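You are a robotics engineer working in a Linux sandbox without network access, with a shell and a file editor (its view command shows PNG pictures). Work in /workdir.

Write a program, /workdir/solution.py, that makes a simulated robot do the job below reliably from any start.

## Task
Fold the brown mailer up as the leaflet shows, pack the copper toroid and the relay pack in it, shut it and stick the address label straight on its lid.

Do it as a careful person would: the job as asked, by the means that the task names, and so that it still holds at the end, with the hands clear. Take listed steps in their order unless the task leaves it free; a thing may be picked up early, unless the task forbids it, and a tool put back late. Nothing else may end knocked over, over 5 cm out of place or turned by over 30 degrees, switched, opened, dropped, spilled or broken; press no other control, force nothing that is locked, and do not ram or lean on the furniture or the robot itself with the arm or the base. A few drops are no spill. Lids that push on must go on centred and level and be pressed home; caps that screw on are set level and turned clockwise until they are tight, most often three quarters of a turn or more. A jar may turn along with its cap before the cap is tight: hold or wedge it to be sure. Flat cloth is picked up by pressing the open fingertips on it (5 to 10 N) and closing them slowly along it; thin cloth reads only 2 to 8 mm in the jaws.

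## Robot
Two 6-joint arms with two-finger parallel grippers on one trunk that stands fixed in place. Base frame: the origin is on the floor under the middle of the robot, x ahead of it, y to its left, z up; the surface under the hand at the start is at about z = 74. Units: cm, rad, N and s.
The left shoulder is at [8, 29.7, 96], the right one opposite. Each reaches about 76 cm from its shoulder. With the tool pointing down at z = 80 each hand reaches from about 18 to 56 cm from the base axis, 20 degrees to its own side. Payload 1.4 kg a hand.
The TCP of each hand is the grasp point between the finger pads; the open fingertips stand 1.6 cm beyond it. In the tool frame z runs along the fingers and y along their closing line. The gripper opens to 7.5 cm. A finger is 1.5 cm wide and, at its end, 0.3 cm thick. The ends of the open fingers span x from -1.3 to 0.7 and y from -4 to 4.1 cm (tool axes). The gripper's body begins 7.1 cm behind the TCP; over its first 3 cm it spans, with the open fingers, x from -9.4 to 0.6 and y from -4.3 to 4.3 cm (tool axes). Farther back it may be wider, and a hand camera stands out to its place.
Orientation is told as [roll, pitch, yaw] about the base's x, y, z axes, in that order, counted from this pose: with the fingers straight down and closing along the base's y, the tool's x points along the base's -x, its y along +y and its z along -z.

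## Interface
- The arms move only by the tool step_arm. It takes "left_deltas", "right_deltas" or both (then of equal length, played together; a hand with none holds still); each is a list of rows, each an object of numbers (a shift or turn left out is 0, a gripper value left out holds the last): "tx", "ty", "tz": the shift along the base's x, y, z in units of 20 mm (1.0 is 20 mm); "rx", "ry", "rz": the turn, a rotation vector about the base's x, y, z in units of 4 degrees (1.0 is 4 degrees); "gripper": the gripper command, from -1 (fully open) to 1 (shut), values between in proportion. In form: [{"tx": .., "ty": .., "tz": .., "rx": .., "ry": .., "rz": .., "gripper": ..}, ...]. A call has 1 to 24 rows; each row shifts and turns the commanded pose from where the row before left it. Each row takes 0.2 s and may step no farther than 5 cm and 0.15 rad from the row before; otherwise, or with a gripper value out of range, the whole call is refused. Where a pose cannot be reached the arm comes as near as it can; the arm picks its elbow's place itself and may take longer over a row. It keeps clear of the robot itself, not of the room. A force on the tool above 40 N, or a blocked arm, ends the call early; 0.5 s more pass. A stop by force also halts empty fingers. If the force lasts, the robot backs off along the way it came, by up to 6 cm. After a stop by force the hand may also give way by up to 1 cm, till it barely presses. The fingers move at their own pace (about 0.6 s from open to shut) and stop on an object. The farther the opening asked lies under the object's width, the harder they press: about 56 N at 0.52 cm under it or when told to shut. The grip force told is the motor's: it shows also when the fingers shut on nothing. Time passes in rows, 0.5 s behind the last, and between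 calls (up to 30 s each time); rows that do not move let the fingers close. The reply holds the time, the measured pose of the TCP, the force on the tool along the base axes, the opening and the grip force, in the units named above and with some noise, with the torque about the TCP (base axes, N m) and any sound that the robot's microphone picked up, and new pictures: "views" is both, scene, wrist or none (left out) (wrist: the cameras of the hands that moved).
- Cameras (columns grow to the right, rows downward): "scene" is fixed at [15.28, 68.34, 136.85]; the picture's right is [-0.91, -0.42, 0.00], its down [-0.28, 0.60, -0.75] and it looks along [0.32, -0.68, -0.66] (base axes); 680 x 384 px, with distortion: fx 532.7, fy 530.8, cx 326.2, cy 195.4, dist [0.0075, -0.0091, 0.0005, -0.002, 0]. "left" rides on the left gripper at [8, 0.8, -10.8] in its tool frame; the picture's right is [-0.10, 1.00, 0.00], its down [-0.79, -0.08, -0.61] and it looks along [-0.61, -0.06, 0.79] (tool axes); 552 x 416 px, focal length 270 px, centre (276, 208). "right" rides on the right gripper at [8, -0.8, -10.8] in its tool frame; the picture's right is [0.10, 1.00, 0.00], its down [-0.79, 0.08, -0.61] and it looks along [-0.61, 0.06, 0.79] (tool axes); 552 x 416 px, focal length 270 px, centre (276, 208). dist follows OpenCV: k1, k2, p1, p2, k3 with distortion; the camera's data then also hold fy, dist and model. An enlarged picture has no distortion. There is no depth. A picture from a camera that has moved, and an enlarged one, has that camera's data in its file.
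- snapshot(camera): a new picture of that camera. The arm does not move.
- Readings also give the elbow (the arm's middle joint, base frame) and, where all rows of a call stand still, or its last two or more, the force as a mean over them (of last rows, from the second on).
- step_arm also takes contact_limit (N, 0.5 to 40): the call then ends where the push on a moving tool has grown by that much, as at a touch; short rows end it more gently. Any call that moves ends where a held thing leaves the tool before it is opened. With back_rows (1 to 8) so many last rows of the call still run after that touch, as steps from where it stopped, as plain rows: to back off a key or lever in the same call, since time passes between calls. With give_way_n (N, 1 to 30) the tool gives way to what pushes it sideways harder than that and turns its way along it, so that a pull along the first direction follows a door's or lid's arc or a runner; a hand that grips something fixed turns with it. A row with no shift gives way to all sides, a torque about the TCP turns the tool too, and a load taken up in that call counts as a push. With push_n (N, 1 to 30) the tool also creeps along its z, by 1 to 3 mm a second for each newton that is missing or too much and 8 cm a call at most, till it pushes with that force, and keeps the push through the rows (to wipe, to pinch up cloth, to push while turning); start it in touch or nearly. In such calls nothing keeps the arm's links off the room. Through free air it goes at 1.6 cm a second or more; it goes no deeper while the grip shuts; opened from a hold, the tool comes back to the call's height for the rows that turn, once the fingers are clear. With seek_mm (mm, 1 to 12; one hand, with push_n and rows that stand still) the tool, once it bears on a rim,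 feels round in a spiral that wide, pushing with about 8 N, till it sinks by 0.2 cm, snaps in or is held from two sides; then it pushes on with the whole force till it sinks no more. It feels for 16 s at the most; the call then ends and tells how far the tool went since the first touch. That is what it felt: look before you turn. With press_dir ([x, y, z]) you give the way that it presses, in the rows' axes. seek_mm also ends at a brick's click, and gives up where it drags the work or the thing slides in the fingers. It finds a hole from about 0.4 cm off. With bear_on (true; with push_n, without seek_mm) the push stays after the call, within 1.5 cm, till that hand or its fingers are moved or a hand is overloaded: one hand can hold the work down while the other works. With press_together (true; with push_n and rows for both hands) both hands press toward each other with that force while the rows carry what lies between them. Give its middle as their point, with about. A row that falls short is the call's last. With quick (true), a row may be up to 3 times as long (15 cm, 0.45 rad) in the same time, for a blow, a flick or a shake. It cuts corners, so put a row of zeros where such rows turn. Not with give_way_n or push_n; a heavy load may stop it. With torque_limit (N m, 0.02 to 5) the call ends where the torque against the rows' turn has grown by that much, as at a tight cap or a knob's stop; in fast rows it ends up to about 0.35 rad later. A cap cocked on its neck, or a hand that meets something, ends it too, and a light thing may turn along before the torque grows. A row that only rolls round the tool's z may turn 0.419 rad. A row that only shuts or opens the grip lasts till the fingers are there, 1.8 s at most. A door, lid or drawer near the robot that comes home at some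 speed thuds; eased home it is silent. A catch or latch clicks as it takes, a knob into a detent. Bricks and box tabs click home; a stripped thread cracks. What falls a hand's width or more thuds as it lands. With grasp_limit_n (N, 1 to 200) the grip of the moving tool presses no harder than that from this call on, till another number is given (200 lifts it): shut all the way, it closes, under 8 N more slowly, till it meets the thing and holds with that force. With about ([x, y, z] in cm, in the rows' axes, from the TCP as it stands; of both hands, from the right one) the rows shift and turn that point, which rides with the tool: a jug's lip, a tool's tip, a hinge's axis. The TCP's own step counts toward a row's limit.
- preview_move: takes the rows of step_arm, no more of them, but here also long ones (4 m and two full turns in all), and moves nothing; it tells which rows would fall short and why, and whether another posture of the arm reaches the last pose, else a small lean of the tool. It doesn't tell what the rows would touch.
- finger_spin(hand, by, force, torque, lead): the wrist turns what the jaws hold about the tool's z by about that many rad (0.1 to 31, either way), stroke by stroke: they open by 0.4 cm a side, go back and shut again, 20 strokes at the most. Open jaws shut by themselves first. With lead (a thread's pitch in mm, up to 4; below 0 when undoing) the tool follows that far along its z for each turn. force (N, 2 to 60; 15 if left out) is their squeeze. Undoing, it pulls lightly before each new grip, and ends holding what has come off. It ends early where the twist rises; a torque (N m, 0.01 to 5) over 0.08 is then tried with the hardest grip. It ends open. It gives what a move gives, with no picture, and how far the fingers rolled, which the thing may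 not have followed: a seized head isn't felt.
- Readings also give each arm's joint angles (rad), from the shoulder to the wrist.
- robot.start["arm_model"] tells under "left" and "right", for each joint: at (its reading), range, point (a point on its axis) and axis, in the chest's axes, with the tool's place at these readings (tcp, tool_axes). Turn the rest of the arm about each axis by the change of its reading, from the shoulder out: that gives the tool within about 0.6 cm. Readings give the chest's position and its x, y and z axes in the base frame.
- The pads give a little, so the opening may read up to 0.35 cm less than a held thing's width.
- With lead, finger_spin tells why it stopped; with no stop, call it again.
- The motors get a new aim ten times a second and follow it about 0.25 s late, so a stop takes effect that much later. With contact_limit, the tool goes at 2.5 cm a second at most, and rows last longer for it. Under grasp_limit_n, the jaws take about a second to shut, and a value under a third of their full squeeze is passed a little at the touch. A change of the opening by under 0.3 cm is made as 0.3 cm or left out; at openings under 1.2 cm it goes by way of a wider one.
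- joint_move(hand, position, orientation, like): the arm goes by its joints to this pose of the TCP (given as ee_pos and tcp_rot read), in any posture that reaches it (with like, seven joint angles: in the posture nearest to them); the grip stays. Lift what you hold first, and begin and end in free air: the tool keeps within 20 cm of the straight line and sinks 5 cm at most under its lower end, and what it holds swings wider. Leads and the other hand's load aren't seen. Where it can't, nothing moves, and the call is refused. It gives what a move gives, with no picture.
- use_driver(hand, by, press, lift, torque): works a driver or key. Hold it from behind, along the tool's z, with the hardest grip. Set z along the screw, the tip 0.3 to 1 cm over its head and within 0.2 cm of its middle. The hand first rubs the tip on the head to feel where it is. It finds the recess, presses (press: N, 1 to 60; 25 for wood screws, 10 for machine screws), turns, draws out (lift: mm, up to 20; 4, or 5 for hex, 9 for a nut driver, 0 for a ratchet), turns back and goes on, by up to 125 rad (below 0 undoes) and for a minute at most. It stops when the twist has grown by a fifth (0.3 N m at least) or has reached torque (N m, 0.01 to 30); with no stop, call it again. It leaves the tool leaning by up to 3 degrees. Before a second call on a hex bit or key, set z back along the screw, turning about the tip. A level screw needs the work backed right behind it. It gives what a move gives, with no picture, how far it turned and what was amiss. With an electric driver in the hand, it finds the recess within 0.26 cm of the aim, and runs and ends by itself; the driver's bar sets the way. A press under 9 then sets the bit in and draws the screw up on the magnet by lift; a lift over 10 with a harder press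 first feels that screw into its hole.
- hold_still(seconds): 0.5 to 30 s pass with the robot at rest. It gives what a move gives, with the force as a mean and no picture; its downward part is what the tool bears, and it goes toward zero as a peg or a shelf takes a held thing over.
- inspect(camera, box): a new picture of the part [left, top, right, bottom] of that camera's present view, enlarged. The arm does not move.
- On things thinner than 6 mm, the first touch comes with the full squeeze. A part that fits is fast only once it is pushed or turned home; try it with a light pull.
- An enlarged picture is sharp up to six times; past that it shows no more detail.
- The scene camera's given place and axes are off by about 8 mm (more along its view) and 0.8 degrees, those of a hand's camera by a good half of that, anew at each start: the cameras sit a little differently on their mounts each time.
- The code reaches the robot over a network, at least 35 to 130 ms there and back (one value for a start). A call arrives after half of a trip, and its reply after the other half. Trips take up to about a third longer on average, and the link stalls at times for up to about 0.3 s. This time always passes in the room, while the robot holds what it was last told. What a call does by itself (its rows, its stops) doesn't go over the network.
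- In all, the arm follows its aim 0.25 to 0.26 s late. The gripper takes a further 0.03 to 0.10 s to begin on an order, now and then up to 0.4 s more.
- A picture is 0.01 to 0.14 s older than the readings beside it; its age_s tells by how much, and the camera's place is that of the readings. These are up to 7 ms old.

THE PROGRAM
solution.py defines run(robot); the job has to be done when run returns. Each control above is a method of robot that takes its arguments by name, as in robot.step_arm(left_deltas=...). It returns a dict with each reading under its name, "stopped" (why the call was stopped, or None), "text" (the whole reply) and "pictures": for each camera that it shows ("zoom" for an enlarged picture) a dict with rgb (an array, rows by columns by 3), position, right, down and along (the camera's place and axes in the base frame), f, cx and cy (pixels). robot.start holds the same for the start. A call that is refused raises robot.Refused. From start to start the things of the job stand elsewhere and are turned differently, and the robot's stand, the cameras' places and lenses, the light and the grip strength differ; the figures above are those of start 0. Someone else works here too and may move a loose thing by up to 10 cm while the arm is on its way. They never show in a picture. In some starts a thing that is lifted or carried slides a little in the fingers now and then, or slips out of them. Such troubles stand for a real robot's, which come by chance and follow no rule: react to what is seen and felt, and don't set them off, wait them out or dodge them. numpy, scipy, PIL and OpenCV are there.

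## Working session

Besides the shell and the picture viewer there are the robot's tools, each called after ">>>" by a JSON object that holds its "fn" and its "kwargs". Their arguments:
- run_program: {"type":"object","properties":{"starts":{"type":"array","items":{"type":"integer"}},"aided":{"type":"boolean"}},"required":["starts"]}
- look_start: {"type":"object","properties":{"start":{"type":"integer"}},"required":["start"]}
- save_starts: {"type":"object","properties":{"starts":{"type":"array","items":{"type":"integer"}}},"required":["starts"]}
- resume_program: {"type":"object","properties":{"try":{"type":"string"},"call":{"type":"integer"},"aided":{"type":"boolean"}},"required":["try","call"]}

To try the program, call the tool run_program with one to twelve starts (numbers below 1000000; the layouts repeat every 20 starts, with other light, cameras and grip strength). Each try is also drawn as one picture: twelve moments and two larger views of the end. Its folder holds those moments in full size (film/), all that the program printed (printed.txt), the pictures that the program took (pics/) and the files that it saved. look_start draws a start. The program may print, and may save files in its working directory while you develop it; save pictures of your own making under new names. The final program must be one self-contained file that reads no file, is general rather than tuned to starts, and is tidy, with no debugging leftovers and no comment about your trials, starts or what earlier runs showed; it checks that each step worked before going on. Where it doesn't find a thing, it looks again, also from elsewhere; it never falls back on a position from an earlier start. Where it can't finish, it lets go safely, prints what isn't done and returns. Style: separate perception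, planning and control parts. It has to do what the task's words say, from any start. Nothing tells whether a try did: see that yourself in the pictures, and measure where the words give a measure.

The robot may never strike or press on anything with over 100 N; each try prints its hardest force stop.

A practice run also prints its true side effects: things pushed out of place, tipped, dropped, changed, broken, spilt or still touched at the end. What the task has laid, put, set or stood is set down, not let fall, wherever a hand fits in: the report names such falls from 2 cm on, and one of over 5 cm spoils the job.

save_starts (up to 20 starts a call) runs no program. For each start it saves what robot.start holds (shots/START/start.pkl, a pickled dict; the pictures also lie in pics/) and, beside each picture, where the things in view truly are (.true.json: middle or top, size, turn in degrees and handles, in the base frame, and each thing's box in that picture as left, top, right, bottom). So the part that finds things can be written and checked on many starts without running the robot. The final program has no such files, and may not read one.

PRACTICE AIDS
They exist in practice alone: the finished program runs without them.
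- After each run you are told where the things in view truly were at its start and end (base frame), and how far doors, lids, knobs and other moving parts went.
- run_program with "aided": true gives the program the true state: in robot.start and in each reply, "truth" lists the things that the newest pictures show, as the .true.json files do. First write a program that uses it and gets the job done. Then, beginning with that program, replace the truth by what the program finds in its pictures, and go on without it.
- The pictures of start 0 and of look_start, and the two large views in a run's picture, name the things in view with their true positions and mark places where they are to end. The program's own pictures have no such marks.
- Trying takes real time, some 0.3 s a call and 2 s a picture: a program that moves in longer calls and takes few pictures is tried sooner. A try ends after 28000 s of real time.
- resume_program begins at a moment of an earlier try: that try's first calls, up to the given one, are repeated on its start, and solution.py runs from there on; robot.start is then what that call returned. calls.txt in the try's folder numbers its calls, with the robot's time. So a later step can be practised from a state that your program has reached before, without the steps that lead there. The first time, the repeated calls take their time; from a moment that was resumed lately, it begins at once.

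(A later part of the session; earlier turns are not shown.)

```bash
cd /workdir && cat src/36_pushes.py
```

```text
def _finger_surface():
    """Points over the finger on the tool's +y side, with the jaws shut."""
    points = []
    for back in np.r_[np.arange(0, 3, 0.25), np.arange(3, 7.3, 0.5)]:
        low, high, thickness = finger_section(back)
        points += [(x, y, TIP - back) for x in np.linspace(low, high, 3 + int(2 * (high - low))) for y in (0, thickness)]
    return np.array(points)


FINGER_SURFACE = _finger_surface()


def leaning(side, back, camera):
    """Tool axes with the wrist so many degrees toward the mailer's right and toward its front."""
    return aimed(Z + X * math.tan(rad(side)) - Y * math.tan(rad(back)), camera)


class Stage:
    """A moment of a push: hinge angles (degrees), the fingertip's spot on the panel, the tool's axes, the force,
    how far the finger stays off the panel, and the opening."""

    def __init__(self, angles, spot, axes, force=0.0, off=0.0, width=0.0):
        self.angles, self.spot, self.axes, self.force, self.off, self.width = angles, vec(*spot), axes, force, off, width

    def toward(self, other, share):
        mix = lambda a, b: a + (b - a) * share
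        return Stage({name: mix(angle, other.angles[name]) for name, angle in self.angles.items()},
                     mix(self.spot, other.spot), blend(pose(rotation=self.axes), pose(rotation=other.axes), share)[:3, :3],
                     mix(self.force, other.force), mix(self.off, other.off), mix(self.width, other.width))


class Push:
    """Turns panels by pushing on the outside of one of them with a finger, while the other hand holds the mailer."""

    GAIN, CORRECTIONS = 1.2, 2  # N for each cm that the finger trails, and how often that is made up at a stage

    def __init__(self, hand, panel, angles, stages, returns, holds, finger=0, touched=(), reach_in=4.5):
        """`returns` are the stages on the way back; `finger` picks one of the open fingers by its side of the tool;
        `touched` are further panels that the fingers may touch; `holds` gives the other hand's choices for a frame."""
        self.hand, self.panel, self.rest, self.stages, self.returns = hand, panel, angles, stages, returns
        self.holds, self.finger, self.touched, self.hold, self.reach_in = holds, finger, [panel, *touched], None, reach_in

    def tip(self, stage):
        return vec(0, self.finger * stage.width / 2, TIP)

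    def angles(self, stage):
        return {**self.rest, **{name: rad(angle) for name, angle in stage.angles.items()}}

    def normal(self, stage):
        return panel_poses(self.angles(stage))[self.panel][:3, 2]

    def step(self, stage, more=np.zeros(3)):
        """The step at which the finger lies against the panel, by its tip or by its face."""
        panel = panel_poses(self.angles(stage))[self.panel]
        tool = placed(stage.axes, apply(panel, vec(*stage.spot, 0)), self.tip(stage))
        sides = [self.finger] if stage.width else (-1, 1)
        surface = np.vstack([(FINGER_SURFACE + Y * stage.width / 2) * [1, side, 1] for side in sides])
        local = apply(inv(panel) @ tool, surface)
        through = np.where(inside_polygon(PANELS[self.panel][3], local), local[:, 2], -np.inf)
        first = np.argmax(through)
        return Step(pose(-panel[:3, 2] * (through[first] + stage.off)) @ tool, stage.width,
                    panel[:3, :3] @ self.force(stage) + more, surface[first])

    def force(self, stage):
        """The finger's force, in the axes of the flat blank."""
        return stage.force * Z

    def between(self, a, b, stride=0.9):
        """The stages after a up to b, one for each row."""
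        stages = (a, a.toward(b, 0.5), b)
        tools = [self.step(stage).target for stage in stages]
        tips = [apply(tool, self.tip(stage)) for tool, stage in zip(tools, stages)]
        count = math.ceil(max(np.linalg.norm(np.diff(tips, axis=0), axis=1).sum() / stride, gap(tools[0], tools[2])[1] / 0.07, 1))
        return [a.toward(b, (i + 1) / count) for i in range(count)]

    def drawn_back(self, stage, share=1.0):
        return self.step(stage).target @ pose(-Z * self.reach_in * share)

    def fits(self, room, frame, _):
        """Whether both hands have room with the mailer in this frame; chooses the holding hand's pose."""
        stages = self.stages[:1] + [a.toward(b, share) for a, b in zip(self.stages, self.stages[1:]) for share in (0.5, 1)]
        stroke = [self.step(stage) for stage in stages]
        ends = [Step(self.drawn_back(stage), stage.width) for stage in (self.stages[0], self.returns[-1])]
        if not room.allows(self.hand, [step.within(frame) for step in stroke + ends], None):
            return False
        states = [self.angles(stage) for stage in stages]
        others = [name for name in PANEL_NAMES if name not in self.touched]
        for state, step in zip(states, stroke):
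            postures = room.postures(self.hand, frame @ step.target, step.width)
            if (card_gap(postures, standing_card(frame, [state], self.touched), slice(None)) < 0.2
                    or card_gap(postures, standing_card(frame, [state], others), slice(FINGER_BALLS, None)) < 0.3):
                return False
        if self.holds is None:
            return True
        self.hold = choose_hold(room, OTHER[self.hand], frame, self.holds(frame), stroke + ends,
                                states + [self.angles(self.returns[-1])])
        return self.hold is not None


class Swing(Push):
    """Turns a panel that is gripped by its faces; the stages give the tool's axes in the flat blank."""

    def step(self, stage, more=np.zeros(3)):
        panel = panel_poses(self.angles(stage))[self.panel]
        return Step(panel @ placed(stage.axes, vec(*stage.spot, CARD / 2), (0, 0, TIP)), stage.width, more)

    def nearest_stage(self, tool):
        course = (stage for a, b in zip(self.stages[1:], self.stages[2:]) for stage in self.between(a, b))
        return min(course, key=lambda stage: gap(self.step(stage).target, tool)[0])


def pressing(hand, points):
    return lambda frame: presses(hand, points, frame)


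def among(holds):
    return lambda _: holds


def card_gap(postures, card, balls):
    """Least distance from some of a hand's balls to these points of card."""
    return (cKDTree(card).query(postures.centres[balls])[0] - postures.radii[balls]).min() if len(card) else np.inf


def back_wall_pushes(angles, end):
    """The ways to lift the back wall over by the side edge of the tuck."""
    start = deg(angles["back"])
    for lean, back in ((48, 20), (48, 35), (48, 45)):
        for hand, s in SIDES.items():
            stage = lambda wall, force, off=0.0: Stage(
                {"back": wall, "lid": 9 * force, "tuck": 2 * force}, (5.6 * s, 21),
                leaning(s * lean, np.interp(wall, [20, 80], [back, 0]), -Y), force, off)
            stages = [stage(start, 0, np.interp(start, [7, 14], [0, 1.5]))]
            stages += [stage(wall, 0.9) for wall in np.linspace(start + 12, end, max(2, math.ceil((end - start) / 30)))]
            anchors = [(-u * s, -2.5) for u in (12, 13.5, 16.5)] + [(-7 * s, -2), (-7.8 * s, -3)] * (end < 90)
            yield Push(hand, "tuck", angles, stages, [stage(0.56 * end, 0, 0.8)], pressing(OTHER[hand], anchors))


class BaseTilt:
    """Starts the crease of the flat back wall: one hand presses that wall down, the other tilts the base up by the front wall
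    and then goes under the tuck."""

    LEAST_SET = rad(15)

    def __init__(self, grip, tilt, end):
        self.hand, self.grip, self.tilt, self.end = grip.hand, grip, tilt, end
        self.hold = self.push = None

    def fits(self, room, frame, angles):
        holder, tilts = OTHER[self.hand], np.linspace(0, self.tilt, 4)
        stroke = [Step(self.grip.approach, self.grip.width)] + self.grip.lifting(tilts)
        if not room.allows(self.hand, [step.within(frame) for step in stroke], None):
            return False
        states = [{**angles, "front": rad(89), "tilt": tilt, "back": tilt} for tilt in rad(tilts)]
        spots = [(u * SIDES[holder], 6.3) for u in (6.5, 10.5)]
        self.hold = choose_hold(room, holder, frame, presses(holder, spots, frame), stroke, states)
        if self.hold is None:
            return False
        raised_wall = {**angles, "back": self.LEAST_SET}
        self.push = fitting(room, frame, (push for push in back_wall_pushes(raised_wall, self.end) if push.hand == self.hand), raised_wall)
        return self.push is not None


def base_tilts(angles):
    grips = [FrontGrip(hand, angles, *grip) for grip in ((4.4, 38), (3.4, 48, 3.3), (2.6, 57, 3.7)) for hand in HANDS]
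    return [BaseTilt(grip, tilt, end) for end in (132, 100) for tilt in (56, 50) for grip in grips]


def front_wall_raisings(hands, angles):
    """The ways to fold the front wall over, and before that to raise it if it is too flat to get behind."""
    return [Together(front_folds()) if angles["front"] > rad(15) else Together(front_folds(), pinches(hands))]


def back_wall_uprightings(angles):
    """The ways to hold the back wall against its ears' stop, so that it stays nearly upright."""
    for push in back_wall_pushes(angles, 97):
        push.returns[0].angles["back"] = 84
        yield push


def wall_creases(angles):
    """The ways to press the raised back wall as far over as it goes, so that it will stay upright."""
    for lean, back, u in ((52, -14, 0), (58, -14, 0), (52, -20, 2)):
        for hand, s in SIDES.items():
            stage = lambda wall, force, off=0.0: Stage({"back": wall, "lid": 3 * force}, (u * s, 13.2),
                                                       leaning(s * lean, np.interp(wall, [75, 105, 145], [back, 0, 8]), -Y), force, off)
            stages = [stage(deg(angles["back"]), 0, 1.5), stage(105, 0.6), stage(130, 1.2), stage(143, 3.5)]
            yield Push(hand, "lid", angles, stages, [stage(110, 0), stage(84, 0, 1)],
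                       pressing(OTHER[hand], [(-u * s, -2.5) for u in (12, 13.5, 16.5)]), touched=["tuck"])


def back_ear_pushes(side, angles, end=152):
    """The ways to sweep an ear of the back wall round until it nearly lies on that wall."""
    name, s = side + " back ear", SIDES[side]
    start = deg(angles[name])
    for lean, back, turn in ((55, 46, 100), (53, 40, 90)):
        axes = leaning(s * lean, back, s * heading(rad(-s * turn)))
        stage = lambda ear, force, off=0.0: Stage({name: ear, "back": np.interp(ear, [60, 150], [91, 72])},
                                                  (11.6 * s, HALF_WIDTH + np.interp(ear, [0, 156], [2.4, 1.9])), axes, force, off)
        stages = [stage(start, 0, 1.6)] + [stage(ear, np.interp(ear, [30, 90], [2.2, 1.5]))
                                           for ear in np.linspace(start + 25, end, math.ceil((end - start) / 32))]
        yield Push(side, name, {**angles, "front": rad(89)}, stages, [stage(120, 0), stage(88, 0, 0.7)],
                   among(front_grips(OTHER[side], angles)))


def front_ear_swings(side, angles):
    """The ways to grip an ear of the front wall from above and turn it round."""
    name, s = side + " front ear", SIDES[side]
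    for end, slant, start in ((160, 0, 20), (156, 8, 24), (160, 0, 32)):
        axes = aimed(-Y - s * X * math.tan(rad(slant)), -s * X)
        stage = lambda ear, width=0: Stage({name: ear}, (11.5 * s, -7.1), axes, 0, 0, width)
        start = max(start, deg(angles[name]))
        yield Swing(side, name, angles, [stage(start, 5), stage(start), stage(90), stage(end)], [stage(94), stage(94, 2.5)],
                    pressing(OTHER[side], [(-u * s, v) for u, v in ((5, 0), (12, 0), (13.5, -2.5))]), touched=["front"])


def roll_pushes(side, angles):
    """The ways to raise a side wall and curl its strip over the ears, ending with a finger on either side of it."""
    s = SIDES[side]
    names = [side + part for part in (" outer", " top", " inner")]
    for back in (31, 36, 25):
        def stage(wall, top, inner, reach, lean, force, width=0.0):
            return Stage(dict(zip(names, (wall, top, inner))), (s * (15.11 + reach), np.interp(wall, [15, 70], [-2.5, 0])),
                         leaning(s * lean, np.interp(wall, [20, 90], [5, back]), -Y), force, 0, width)
        stages = [stage(5, 4, 3, 4.4, 52, 0), stage(15, 12, 6, 4.2, 48, 0.7), stage(40, 22, 10, 3.6, 32, 0.7),
                  stage(65, 22, 10, 3.6, 15, 0.7), stage(88, 24, 10, 3.6, 5, 0.8), stage(92, 48, 12, 3.6, 0, 1.6, 3.0),
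                  stage(91, 76, 12, 3.8, 0, 1.6, 5.8), stage(90, 96, 20, 4.0, 0, 1.6, 5.2),
                  stage(90, 96, 48, 4.2, 0, 1.6, 3.8), stage(90, 90, 70, 4.2, 0, 1.6, 2.4)]
        yield Push(side, names[2], {**angles, "front": rad(89)}, stages, stages[-1:], among(front_grips(OTHER[side], angles)), s,
                   names[:2] + [side + " front ear", side + " back ear"])


def rolls(sides, angles):
    return (push for side in sides for push in roll_pushes(side, angles))


def across(side, slant):
    """Tool axes for gripping a panel by its faces, with the wrist toward the blank's back and so far to one side."""
    return aimed(Y * math.cos(rad(slant)) + SIDES[side] * X * math.sin(rad(slant)), SIDES[side] * X - Y)


def tuck_grips(hand, angles, then):
    """Holds on the flat tuck's side edge, which take the lid from some hinge angles to others."""
    flats = [placed(across(hand, slant), vec(5.6 * SIDES[hand], 20.8, CARD / 2), (0, 0, TIP)) for slant in (79, 85)]
    return [Grip(panel_poses(then)["tuck"] @ flat, ("tuck",), panel_poses(angles)["tuck"] @ flat, 1, 3.4) for flat in flats]


def leaned(angles, lean):
    """The hinge angles once the lid has been taken to a slope in degrees, with the back wall giving its share."""
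    wall = angles["back"] + 0.35 * (rad(lean) - slope(angles, "lid"))
    return {**angles, "back": wall, "lid": rad(lean) - wall}


def swing(hand, name, angles, spot, axes, course, holds):
    """Grips a panel and takes it through a course of slopes for the lid and angles for itself; the last is its rest."""
    def stage(state, width=0):
        lid = leaned(angles, state[0])
        return Stage({"back": deg(lid["back"]), "lid": deg(lid["lid"]), name: state[1]}, spot, axes, 0, 0, width)
    return Swing(hand, name, angles, [stage(course[0], 5.5)] + [stage(state) for state in course[:-1]],
                 [stage(course[-1]), stage(course[-1], 2.5)], among(holds), touched=["lid", "tuck", hand + " wing"])


def wing_swings(side, angles):
    """The ways to crease a wing while the other hand holds the lid upright, with the tuck bent out of the way."""
    name, held = side + " wing", {**angles, "tuck": angles["tuck"] - rad(11)}
    for end in (152, 148, 143):
        course = [(88, angle) for angle in (deg(angles[name]), 75, end, 92)]
        for slant in (35, 32):
            yield swing(side, name, held, (11.7 * SIDES[side], 15.3), across(side, slant), course,
                        tuck_grips(OTHER[side], angles, leaned(held, 88)))


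def tuck_swings(angles):
    """The ways to crease the tuck, while the other hand tilts the mailer back to bring the turn within the wrist's range."""
    for tilt in (20, 24, 28, 32):
        for slant in (60, 50, 72):
            for hand, s in SIDES.items():
                stage = lambda tuck, share, width=0: Stage({"tilt": tilt * share, "lid": -4 * share, "tuck": tuck}, (5.7 * s, 21.1),
                                                           across(hand, slant), 0, 0, width)
                start, grips = deg(angles["tuck"]), [FrontGrip(OTHER[hand], angles, 2.6, low, 3.7, 3.2) for low in (59, 55)]
                yield Swing(hand, "tuck", angles, [stage(start, 0, 5), stage(start, 0), stage(max(start, 45), 0.7), stage(109, 1)],
                            [stage(75, 0.5), stage(60, 0), stage(60, 0, 2)], among(grips),
                            touched=["lid", hand + " wing"], reach_in=3.6)


def lid_presses(hand, frame, spot, force):
    """Ways to press on the level lid."""
    return presses(hand, [spot], frame, HEIGHT + CARD, force, ("lid", "tuck", *WINGS))


def lid_press(room, frame, spot, force, hands=HANDS):
    """The first hand and hold with room for pressing on a spot of the lid, or None."""
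    return next(((hand, hold) for hand in hands for hold in lid_presses(hand, frame, spot, force)
                 if room.allows(hand, [Step(hold.tool, 0, hold.force).within(frame)], None)), None)


class FrontStop:
    """A finger before the front wall, for the mailer to lean on."""

    width, touched = 0.0, ("front",)

    def __init__(self, axes, along):
        self.tool = placed(axes, vec(along, -HALF_WIDTH, 3.2), tip_corner(axes, Y))
        self.force, self.approach = Y * 0.01, pose(vec(0, -2, 2)) @ self.tool

    def taking(self):
        return [Step(pose(vec(0, -y, z)) @ self.tool) for y, z in ((2, 1), (1.8, 0), (1.2, 0), (0.6, 0), (0, 0))]

    def loosening(self):
        return []

    def leaving(self):
        return [Step(pose(vec(0, -y, 0)) @ self.tool @ pose(-back * Z)) for y, back in ((0.5, 0), (1, 1), (1, 3), (1, 5), (1, 7))]


class Shutting:
    """Shuts the lid with one open hand: its front finger bends the tuck in, the other closes on the lid behind it,
    the wedge so held is led in behind the front wall, and the rear finger presses the lid down. The other hand keeps
    the mailer from sliding while the lid is steep."""

    REACH, WIDE = 3.6, 5.6  # of the fingertips beyond the tuck's crease, and their opening at first

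    def __init__(self, hand, angles, side, first):
        """The wrist leans to the side throughout, and at first by so many degrees to the front."""
        self.hand, self.rest, self.hold = hand, angles, None
        self.upright = aimed(Z + SIDES[hand] * X * math.tan(rad(side)), SIDES[hand] * X)
        start, bent = vec(deg(angles["lid"]), deg(angles["tuck"]), first), vec(10, 100, -20)
        wedge = lambda lid, tuck: (lid + tuck / 2 - 90, 2 * self.REACH * math.cos(rad(tuck / 2)))
        mixes = lambda a, b, count: np.linspace(a, b, count + 1)[1:]
        self.approach = raised(self.step("tuck", start[:2], first, self.WIDE).target, 2.5)
        self.bending = [Step(raised(self.approach, -down), self.WIDE) for down in (1, 1.8, 2.4)]
        self.bending += [self.step("tuck", row[:2], row[2], self.WIDE, row[3]) for row in mixes([*start, 0.8], [*bent, 2.5], 7)]
        self.bending += [self.step("tuck", row[:2], *row[2:], 2.5) for row in mixes([*bent, self.WIDE], [18, 102, *wedge(18, 102)], 4)]
        self.leaning = [self.step("lid", state, *wedge(*state), 2.5, np.interp(state[0], [20, 50], [2.5, 1.3]))
                        for state in mixes([18, 102], [46, 108], 8)]
        self.leading = [self.step("lid", state, *wedge(*state), 3, 0.7) for state in ((49, 113), (52, 117), (55, 117), (58, 115))]
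        self.leading += [self.step("lid", (lid, 90), 26, 3.8, 3.5) for lid in mixes(58, 72, 4)]
        self.pressing = [self.step("lid", (lid, 90), lean, width, 4) for lid, lean, width in mixes([72, 26, 3.8], [77, 0, 4.4], 5)]
        self.pressing += [self.step("lid", (lid, 90), 0, width, force) for lid, width, force in (
            (78, 5.4, 5), (79, 6.4, 5), (83, 6.4, 6), (87, 6.4, 8), (90, 6.4, 10), (90, 6.4, 13), (90, 6.4, 13))]

    def state(self, lid, tuck):
        return {**self.rest, "lid": rad(lid), "tuck": rad(tuck)}

    def step(self, panel, state, lean, width, down=0.0, forward=0.0):
        """The step with a fingertip on the tuck or the lid, at these angles of the two; the wrist leans to the front."""
        way, axes = 1 if panel == "tuck" else -1, rot(X * rad(lean)) @ self.upright
        spot = vec(SIDES[self.hand], PANELS["tuck"][1][1] + way * self.REACH, 0)
        tip = vec(0.6, -way * np.sign(self.upright[1, 1]) * width / 2, TIP)
        return Step(placed(axes, apply(panel_poses(self.state(*state))[panel], spot), tip), width, -Z * down - Y * forward, tip)

    def fits(self, room, frame, _):
        held = [Step(self.approach, self.WIDE)] + self.bending[::3] + self.leaning[::-4]
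        if not room.allows(self.hand, [step.within(frame) for step in held + self.leading[::-3] + self.pressing[::2]], None):
            return False
        s = -SIDES[self.hand]
        stops = [FrontStop(leaning(s * side, front, s * X), s * along) for along in (1, 2.5) for side in (48, 56) for front in (14, 24)]
        self.hold = choose_hold(room, OTHER[self.hand], frame, stops, held, [self.rest, self.state(46, 106)])
        return self.hold is not None


def shuttings(angles):
    return (Shutting(hand, angles, side, first) for first in (-8, 4) for side in (30, 40) for hand in HANDS)
```

```bash
cd /workdir && cat src/37_places.py src/60_job.py
```

```text
# ---------------------------------------------------------------- planning: where the mailer should lie

BEST_PLACE = level(37.5, 0, rad(-92))


def fitting(room, frame, ways, angles):
    """The first of these ways to work on the mailer for which there is room when it lies in this frame, or None."""
    return next((way for way in ways if way.fits(room, frame, angles)), None)


def mailer_room(room, frames, angles):
    """For each frame, how far the mailer stays from the things around it, from the robot, and from toppling off the table."""
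    shape = mailer_points(angles)
    shape = shape[np.unique(np.rint(shape / 2.2), axis=0, return_index=True)[1]]
    shape = np.vstack([shape[::3], Model(np.eye(4), angles).points[::3]])
    gaps = []
    for part in np.array_split(np.asarray(frames), len(frames) // 1000 + 1):
        points = shape @ np.swapaxes(part[:, :3, :3], 1, 2) + part[:, None, :3, 3]
        limits = [thing.distance(points) for thing in room.things.values()] + [points[..., 0] - 10.5]
        limits.append(np.where(shape[:, 2] > 1.2, room.BEAM.distance(points), np.inf))
        gaps.append(np.minimum(np.min(limits, (0, 2)), part[:, 0, 3] + 3.5 * part[:, 0, 1] - room.things["table"].edge - 5))
    return np.concatenate(gaps)


def awkwardness(frame, wanted):
    shift = np.abs(frame[:2, 3] - wanted[:2, 3])
    return shift @ [1, 0.12] + 0.3 * deg(abs(wrap(yaw_of(frame) - yaw_of(wanted))))


def best_frame(room, wanted, angles, suits):
    """The frame nearest to the wanted one in which the mailer has room and which suits the next job, also if it is
    missed a little; or None."""
    frames = sorted((level(wanted[0, 3] + x, y, yaw_of(wanted) + rad(turn)) for x in np.arange(-9, 7.6, 1.5)
                     for y in wanted[1, 3] + np.arange(-21, 22, 3) for turn in (0, -4, 4, -9, 9, -16, 16, -25, 25, -35, 35)),
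                    key=lambda frame: awkwardness(frame, wanted))
    front = 11.5 if angles["front"] < rad(55) else 6
    frames = [frame for frame, spare in zip(frames, mailer_room(room, frames, angles))
              if spare > 0.7 and min(apply(frame, vec(u, -front, 0))[0] for u in (-4, 4)) > room.things["table"].edge]
    fallback = None
    for frame in filter(suits, frames[:200]):
        if all(suits(frame @ level(0, 0.6 * way, rad(2 * way), 0)) for way in (-1, 1)):
            return frame
        fallback = frame if fallback is None else fallback
    return fallback


def frames_between(start, goal):
    count = max(1, math.ceil(max(np.array(gap(start, goal)) / [1.2, rad(4)])))
    return [blend(start, goal, share) for share in np.linspace(0, 1, count + 1)]


def plan_slide(room, start, goal, angles):
    """Frames, closely spaced, through which the mailer can slide from one to another."""
    direct = frames_between(start, goal)
    spare = mailer_room(room, direct, angles)
    if spare.min() > min(spare[0], spare[-1], 1.5) - 0.25:
        return direct
    axes = np.arange(16, 54, 1.5), np.arange(-26, 27, 2.0), rad(np.arange(0, 360, 10))
    states = np.stack(np.meshgrid(*axes, indexing="ij"), -1)
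    index = np.arange(states.size // 3).reshape(states.shape[:3])
    frames = np.array([level(*state) for state in states.reshape(-1, 3)])
    toll = 1 + 12 * np.maximum(0, 2 - mailer_room(room, frames, angles)) ** 2
    toll[np.r_[index[[0, -1]].ravel(), index[:, [0, -1]].ravel()]] = 1e6
    links = [(index.ravel(), np.roll(index, step, (0, 1, 2)).ravel(), np.linalg.norm(np.multiply(step, [1.5, 2, 2.6])))
             for step in itertools.product((-1, 0, 1), repeat=3) if any(step)]
    first, second, costs = (np.concatenate(parts) for parts in zip(*[(a, b, length * (toll[a] + toll[b])) for a, b, length in links]))
    nearest = lambda frame: np.argmin(np.linalg.norm(frames[:, :2] - frame[:2], axis=(1, 2)) + 1e-5 * toll
                                      + 20 * np.linalg.norm(frames[:, :2, 0] - frame[:2, 0], axis=1))
    before = dijkstra(csr_matrix((costs, (first, second))), indices=nearest(goal), return_predecessors=True)[1]
    nodes = [nearest(start)]
    while before[nodes[-1]] >= 0:
        nodes.append(before[nodes[-1]])
    corners = [start] + list(frames[nodes[1:-1]]) + [goal]
    spare, path, here = mailer_room(room, corners, angles), [start], 0
    while here < len(corners) - 1:
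        there = next((k for k in range(len(corners) - 1, here + 1, -1)
                      if mailer_room(room, frames_between(corners[here], corners[k]), angles).min()
                      > min(spare[here:k + 1].min(), 1.5) - 0.25), here + 1)
        path, here = path + frames_between(corners[here], corners[there])[1:], there
    return path


class Slide:
    """Slides the mailer along as much of a path as both hands can, with their shut fingertips pressed on the card:
    on flat panels, on the shut lid, or else against the two side walls."""

    PRESS, DRAG = 7.0, 0.27  # N; and the share of that which it takes to move the card
    SPOTS = [(side * u, v) for side in (-1, 1) for u, v in
             ((17.8, 0), (11.6, 0), (6.5, -2.5), (6.5, 2.5), (6, -7.4), (6, 7.4), (5.5, 12.4), (5.5, 16.6), (3.5, 21.3))]
    # Degrees by which a wrist leans toward its own side and toward the robot, and by which its camera is turned to that side.
    LEANS = [(*lean, turn) for lean in ((6, 0), (14, 6), (10, -12), (24, 8), (10, 20), (22, 22), (34, 12)) for turn in (45, 0, 90)]
    WALL_LEANS = [(side, back, turn) for side, turn in ((36, 0), (44, 0), (53, 90)) for back in (6, -12, 24, 38)]

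    def __init__(self, room, path, angles):
        path, card, self.leans = path[:20], standing_card(path[0], [angles]), self.LEANS
        if angles["lid"] > rad(80):
            spots, normals, card = [(u, 0, HEIGHT + CARD) for u in (-6.3, 6.3)], [Z, Z], None
        elif min(angles[side + " inner"] for side in SIDES) > rad(60):
            spots, normals, self.leans = [(s * HALF_LENGTH, -1.2, 3) for s in (-1, 1)], [-X, X], self.WALL_LEANS
        else:
            spots = [(*spot, CARD) for spot in self.SPOTS if lies_flat(spot, angles)]
            normals = [Z] * len(spots)
        spots, normals = np.array(spots), np.stack([np.array(normals) @ frame[:3, :3].T for frame in path], 1)
        tracks = np.stack([apply(frame, spots) for frame in path], 1)
        merit = lambda a, b, count: count + 0.08 * min(np.linalg.norm(spots[a.spot] - spots[b.spot]), 24) - 0.06 * (a.lean + b.lean)
        pairs = [(a, b) for a, b in itertools.product(*[self.ways(room, hand, tracks, normals[:, 0], card) for hand in HANDS])
                 if np.linalg.norm(spots[a.spot] - spots[b.spot]) > 10]
        best, bound = (-np.inf, None, 0), lambda pair: merit(*pair, min(way.count for way in pair))
        for a, b in sorted(pairs, key=bound, reverse=True)[:150]:
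            if bound((a, b)) <= best[0]:
                break
            count = min(a.count, b.count)
            count = np.sum(np.minimum.accumulate(clearance(a.centres[:count], b.centres[:count], a.radii)) > ARM_GAP + 1.5)
            if count > 1 and merit(a, b, count) > best[0]:
                best = (merit(a, b, count), (a, b), count)
        if best[1] is None:
            raise Trouble("no room to slide the mailer")
        self.path = path[:best[2]]
        self.tools = {hand: way.tools[:best[2]] for hand, way in zip(HANDS, best[1])}
        self.normals = {hand: normals[way.spot, :best[2]] for hand, way in zip(HANDS, best[1])}

    def force(self, hand, index, way):
        """A hand's force at a moment of the path, when it is to go a way."""
        normal = self.normals[hand][index]
        return self.PRESS * (self.DRAG * normal[2] * way / max(np.linalg.norm(way), 0.5) - normal)

    def ways(self, room, hand, tracks, normals, card):
        """For each spot's track, the poses of a hand that follow it farthest."""
        shifts = lambda points: np.pad(points[..., None], [(0, 0)] * (points.ndim - 1) + [(0, 1), (3, 0)])
        tools = np.array([Press(leaning_axes(-SIDES[hand] * Y, -X, *lean), np.zeros(3)).tool for lean in self.leans])
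        tools = tools[None, :, None] + shifts(tracks[:, None])
        postures = room.postures(hand, tools)
        spare = np.minimum(room.leeway(hand, postures), room.body_leeway(hand, postures) - 1.5 - room.caution)
        spare = np.minimum(spare, tracks[:, None, :, 0] - room.things["table"].edge - 1)
        spare[..., 0] = np.minimum(spare[..., 0], room.leeway(hand, room.postures(hand, tools[:, :, 0] + shifts(3 * normals[:, None])), card))
        if self.leans is self.WALL_LEANS:
            spare[..., 0] = np.minimum(spare[..., 0], room.leeway(hand, room.postures(hand, tools[:, :, 0]), card[card[:, 2] > TABLE_Z + HEIGHT]) + 0.6)
        spare[..., 1:][np.abs(np.diff(postures.q, axis=2)).max(-1) > 1] = 0
        counts = np.sum(np.minimum.accumulate(spare, 2) > 1.2, 2)
        slants = np.array([math.hypot(*lean[:2]) for lean in self.leans])
        return [types.SimpleNamespace(spot=spot, count=counts[spot, k], lean=slants[k], tools=tools[spot, k],
                                      centres=postures.centres[spot, k], radii=postures.radii)
                for spot in range(len(tracks)) for k in np.argsort(0.06 * slants - counts[spot], kind="stable")[:8] if counts[spot, k] > 1]


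class Carry:
    """Slides the mailer along as much of a path as a hand can that grips its front wall."""

    def __init__(self, room, path, angles):
        card, self.path = standing_card(path[0], [angles], ("front",)), []
        for grip, hand in [(grip, hand) for hand in HANDS for grip in front_grips(hand, angles) + [FrontGrip(hand, angles, 2.4, 17), FrontGrip(hand, angles, 3.4, 3, 3.2, 3.6)]]:
            taking = [Step(grip.approach, grip.width), Step(grip.first, grip.width), Step(grip.first, 0, grip.force)]
            if not room.allows(hand, [step.within(path[0]) for step in taking], card):
                continue
            postures = room.postures(hand, np.array(path)[:, None] @ np.array([grip.approach, grip.tool]), grip.width)
            count = np.sum(np.minimum.accumulate(room.leeway(hand, postures).min(1)) > 0.8 + room.caution)
            if count > len(self.path):
                self.hand, self.grip, self.path = hand, grip, path[:count]


def vantage(room, hand, target, bearings, elevations, distances, card):
    """The first pose with room for the hand from which its camera sees a point clear of the fingers; failing that, the roomiest."""
    lens = vec(8, 0, -10.8)
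    tools = [placed(aimed(side * math.cos(rad(up + 16)) + Z * math.sin(rad(up + 16)), side),
                    target + distance * (side * math.cos(rad(up)) + Z * math.sin(rad(up))), lens)
             for side in map(heading, bearings) for distance in distances for up in elevations]
    spare = room.leeway(hand, room.postures(hand, tools, OPEN), card)
    return tools[np.argmax(np.minimum(spare, 1.5))]


def vantages(room, box, angles):
    """Poses from which both hands see the whole mailer."""
    points = apply(box, mailer_points(angles))
    middle = (points.min(0) + points.max(0)) / 2 * [1, 1, 0] + Z * (TABLE_Z + 4)
    for turn in (0, 15, 30):
        tools = {hand: vantage(room, hand, middle, -side * rad(np.array([125, 110, 140, 95, 75]) - turn), (42, 36, 48), (38, 34), points)
                 for hand, side in SIDES.items()}
        left, right = (room.postures(hand, tools[hand]) for hand in HANDS)
        if clearance(left.centres, right.centres, left.radii) > ARM_GAP + 2:
            return tools
    return {hand: rest_pose(hand, 100) for hand in HANDS}


def survey_poses(shift):
    """Poses of both hands that between them show the whole table."""
    for x, y, z, turn, lean in ((25, 27, 101, -20, 0), (25, 27, 101, 22, 0), (38, 24, 99, -5, 28)):
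        yield {hand: pose((x + shift, -side * (y - shift), z - shift / 2), rot(Z * rad(-side * turn)) @ rot(-Y * rad(lean)) @ TOOL_DOWN) for hand, side in SIDES.items()}


def calibration_poses(room, hand, middle):
    """Varied poses from which a hand sees the flat blank."""
    side = SIDES[hand]
    tools = [pose(middle + [x, side * y, z], rot(Z * rad(side * turn)) @ rot(Y * rad(pitch)) @ rot(X * rad(side * roll)) @ TOOL_DOWN)
             for x, y, z, turn, pitch, roll in ((5, -10, 14, 0, 0, 0), (3, -4, 10, 50, -25, 0), (0, 0, 10, -20, -25, 20),
                                                (0, -4, 9, 30, 0, -25), (3, -9, 8, 80, -10, 0), (3, 0, 8, 0, -20, 0))]
    return [tool for tool, spare in zip(tools, room.leeway(hand, room.postures(hand, tools, OPEN))) if spare > 1]
# ---------------------------------------------------------------- the job


class Job:
    """Decides from the state of things what is to be done next."""

    MOST_TRIES = 6

    def __init__(self, robot):
        self.rig = Rig(robot)
        self.belief, self.room = self.rig.belief, self.rig.room
        self.watcher = Watcher(self.rig)
        self.bench = Bench(self.rig, self.watcher)
        self.handling = Handling(self.bench)
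        self.tries, self.done, self.parked, self.layout = collections.Counter(), set(), set(), None
        self.moving = []  # the hinges that the present task may move
        self.misses, self.front_was = 0, -90.0  # tries that have not raised the front wall, and its angle before the last
        self.unchecked = False  # whether an item has been handled since the last look into the mailer
        self.laying = None  # the plan for laying the label, once it has been taken

    def angle(self, name):
        return deg(self.belief.angles[name])

    @property
    def handy(self):
        """Whether the front wall can be gripped."""
        return self.angle("front") > 55 and self.angle("lid") < 66

    def short(self, name, wanted, enough):
        """Whether a panel needs more folding; after some tries a smaller angle will do."""
        return self.angle(name) < (wanted if self.tries[name] < 3 else enough)

    def next_task(self):
        """The next task's name, what does it, and the hinges that it may move; None when all is done."""
        open_sides = [side for side in ("right", "left") if side + " outer" not in self.watcher.locked]
        if "calibration" not in self.done:
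            return "calibration", self.calibrate, []
        if "clearing" not in self.done:
            return "clearing", self.clear_the_way, []
        if len(open_sides) == 2 and self.angle("back") < 9 and self.angle("front") < (70 if self.tries["folding over"] < 3 else 55):
            return "front", self.fold_front, ["front"]
        if len(open_sides) == 2 and ("back" not in self.done or self.angle("back") < 50):
            return "back", self.fold_back, ["back", "lid"]
        for side, end in [(side, "back") for side in open_sides] + [(side, "front") for side in open_sides[::-1]]:
            name = f"{side} {end} ear"
            if self.short(name, 82, 77):
                return name, functools.partial(self.fold_ear, side, end), [end, name]
        if open_sides and self.angle("back") < (81 if self.tries["uprighting"] < 2 else 0):
            return "uprighting", self.upright_back, ["back"]
        if open_sides:
            return "rolling", functools.partial(self.roll, open_sides), ["back"]
        if self.unchecked:
            return "contents", self.check_contents, []
        for item in ITEMS:
            if item.name not in self.done:
                return item.name, functools.partial(self.pack, item), []
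        if self.angle("lid") < 40:
            for side in ("right", "left"):
                if self.short(side + " wing", 82, 79):
                    return side + " wing", functools.partial(self.fold_wing, side), ["lid", side + " wing"]
            if self.short("tuck", 50, 42):
                return "tuck", self.fold_tuck, ["lid", "tuck", *WINGS]
        if self.angle("lid") < 66:
            return "lid", self.shut, ["lid", "tuck"]
        if self.short("lid", 86, 78):
            return "lid", self.press_lid, ["lid"]
        if "label" not in self.done:
            return "label", self.stick_label, ["lid"]
        if "smoothing" not in self.done:
            return "smoothing", self.smooth_label, ["lid"]
        return None

    def work(self):
        """Carries out one task after the other, and looks after each what it has achieved."""
        while (task := self.next_task()) is not None:
            name, action, self.moving = task
            self.tries[name] += 1
            if self.tries[name] > self.MOST_TRIES + {"front": 20, "back": 4}.get(name, 0):
                raise Trouble(f"{name}: it did not work out in several tries")
            try:
                action()
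                self.bench.release(*HANDS)
                self.room.caution = 0.0
            except Trouble as trouble:
                print(f"{name}: {trouble}")
                self.bench.back_off()
            self.review(self.moving)

    def review(self, hinges):
        """Measures the mailer anew; tries again if that fails."""
        for _ in range(2):
            try:
                return self.watcher.observe(hinges)
            except Trouble as trouble:
                print(f"looking: {trouble}")
                self.bench.back_off()
        return self.watcher.observe(hinges)

    def prepare(self, planner):
        """A planner's plan for the mailer where it lies; first moves it if there is none, or if it lies awkwardly."""
        goal, home, reached = None, self.layout.home, []
        near = lambda a, b: gap(a, b)[0] < 0.9 and gap(a, b)[1] < rad(3)
        suits = lambda frame: not any(near(frame, other) for other in reached) and planner(frame) is not None
        for moves in range(10):
            box = self.belief.box
            plan, cost = planner(box), awkwardness(box, home)
            if plan is not None and (cost < 4 or moves > 4 or not self.handy):
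                return plan
            if goal is not None and near(box, goal):
                reached.append(goal)
            if goal is None or not suits(goal):
                goal = best_frame(self.room, home, self.belief.angles, suits)
            if plan is not None and (goal is None or cost < awkwardness(goal, home) + 4):
                return planner(box)
            if goal is None:
                break
            self.move(goal)
        raise Trouble("there is no room for the hands")

    def stroke(self, ways):
        """The first of some ways to work on a panel that there is room for, once the mailer lies well."""
        return self.prepare(lambda frame: fitting(self.room, frame, ways(self.belief.angles), self.belief.angles))

    def move(self, goal):
        angles = self.belief.angles
        path = plan_slide(self.room, self.belief.box, goal, angles)
        carry = Carry(self.room, path, angles) if self.handy else None
        if carry is not None and len(carry.path) > 1:
            self.bench.carry(carry)
        else:
            self.bench.slide(Slide(self.room, path, angles))
        self.review(["front"] if self.angle("front") > 5 else [])

    def calibrate(self):
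        self.watcher.calibrate()
        self.done.add("calibration")

    def clear_the_way(self):
        """Chooses where the mailer is to be folded, and moves an item that is in the way or hard to reach from there."""
        for item in set(ITEMS) - set(self.watcher.places):
            self.watcher.search_item(item)
        self.layout = self.layout or Layout(self.room, self.belief.box)
        for item, place in self.watcher.places.items():
            planner = functools.partial(plan_parking, self.room, item, kept_clear=self.layout.covered)
            if item.name not in self.parked and not self.layout.suits(self.room, item, place) and planner(place) is not None:
                self.handling.transfer(item, planner, False)
                self.tries["clearing"] = 0
                return self.parked.add(item.name)
        self.done.add("clearing")

    def fold_front(self):
        self.misses += self.angle("front") < self.front_was + 4
        self.front_was = self.angle("front")
        hands = HANDS if (self.belief.box[1, 3] > -2) == (self.misses // 3 % 2 == 0) else HANDS[::-1]
        fold, *pinch = self.stroke(functools.partial(front_wall_raisings, hands)).chosen
        if pinch:
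            return self.bench.pinch(*pinch, self.misses)
        self.tries["folding over"] += 1
        self.bench.fold_over(fold)

    def fold_back(self):
        wall = self.angle("back")
        if wall < 9:
            self.bench.tilt_base(self.stroke(base_tilts))
        elif wall < 58:
            self.bench.push(self.stroke(lambda angles: itertools.chain(back_wall_pushes(angles, 132), back_wall_pushes(angles, 85) if wall < 25 else ())))
        else:
            self.bench.push(self.stroke(wall_creases), 20)
            self.done.add("back")

    def fold_ear(self, side, end):
        if end == "back":
            self.bench.push(self.stroke(functools.partial(back_ear_pushes, side)), 2)
        else:
            self.bench.swing(self.stroke(functools.partial(front_ear_swings, side)), 2)

    def upright_back(self):
        self.bench.push(self.stroke(back_wall_uprightings), 10)

    def roll(self, sides):
        plan = self.stroke(functools.partial(rolls, sides))
        self.moving += family(plan.hand + " outer")
        self.bench.roll(plan)

    def pack(self, item):
        planner = lambda place, box: plan_packing(self.room, item, place, box, self.belief.angles)
        if item not in self.watcher.places:
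            self.watcher.search_item(item)
        self.prepare(lambda box: planner(self.watcher.places[item], box))
        self.unchecked = True
        self.handling.transfer(item, lambda place: planner(place, self.belief.box), True)
        self.watcher.forget_item(item)

    def check_contents(self):
        inside = self.watcher.contents()
        for item in inside:
            self.watcher.forget_item(item)
        self.done = self.done - {item.name for item in ITEMS} | {item.name for item in inside}
        self.unchecked, self.tries["contents"] = False, 0

    def fold_wing(self, side):
        self.bench.swing(self.stroke(functools.partial(wing_swings, side)), 25)

    def fold_tuck(self):
        self.bench.swing(self.stroke(tuck_swings), 25)

    def shut(self):
        plan, hinges = self.stroke(shuttings), self.moving
        self.moving = hinges + ["back", *WINGS]
        self.bench.shut(plan)
        self.moving = hinges

    def press_lid(self):
        self.bench.press_lid(*self.prepare(lambda box: lid_press(self.room, box, (0, -2), 13)))

    def stick_label(self):
        if self.laying is None:
            self.watcher.find_label_again()
            takers = list(itertools.islice((peel for peel in peels() if peel.can_take(self.room, self.watcher.label)), 4))
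            takers = takers[(self.tries["label"] - 1) // 2:] or takers
            peel = self.prepare(lambda box: next((peel for peel in takers if fitting(self.room, box, layings(peel), self.belief.angles)), None))
            self.handling.peel(peel)
            self.laying = fitting(self.room, self.belief.box, layings(peel), self.belief.angles)
        if not self.handling.hover(self.laying):
            self.laying = None
            raise Trouble("the fingers did not get the label")
        self.done.add("label")
        self.handling.lay(self.laying)

    def smooth_label(self):
        label = self.watcher.label_on_lid()
        if label is None:
            self.done.remove("label")
            raise Trouble("the label is not on the lid")
        self.handling.smooth(label)
        self.done.add("smoothing")


def run(robot):
    job = Job(robot)
    try:
        job.watcher.find_mounts()
        job.watcher.survey()
        job.work()
        print("The mailer is folded, packed, shut and labelled.")
    except Trouble as trouble:
        print(f"Not done: {trouble}")
        job.bench.back_off()
    with contextlib.suppress(Trouble):
        job.rig.travel(**{hand: rest_pose(hand) for hand in HANDS})
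```

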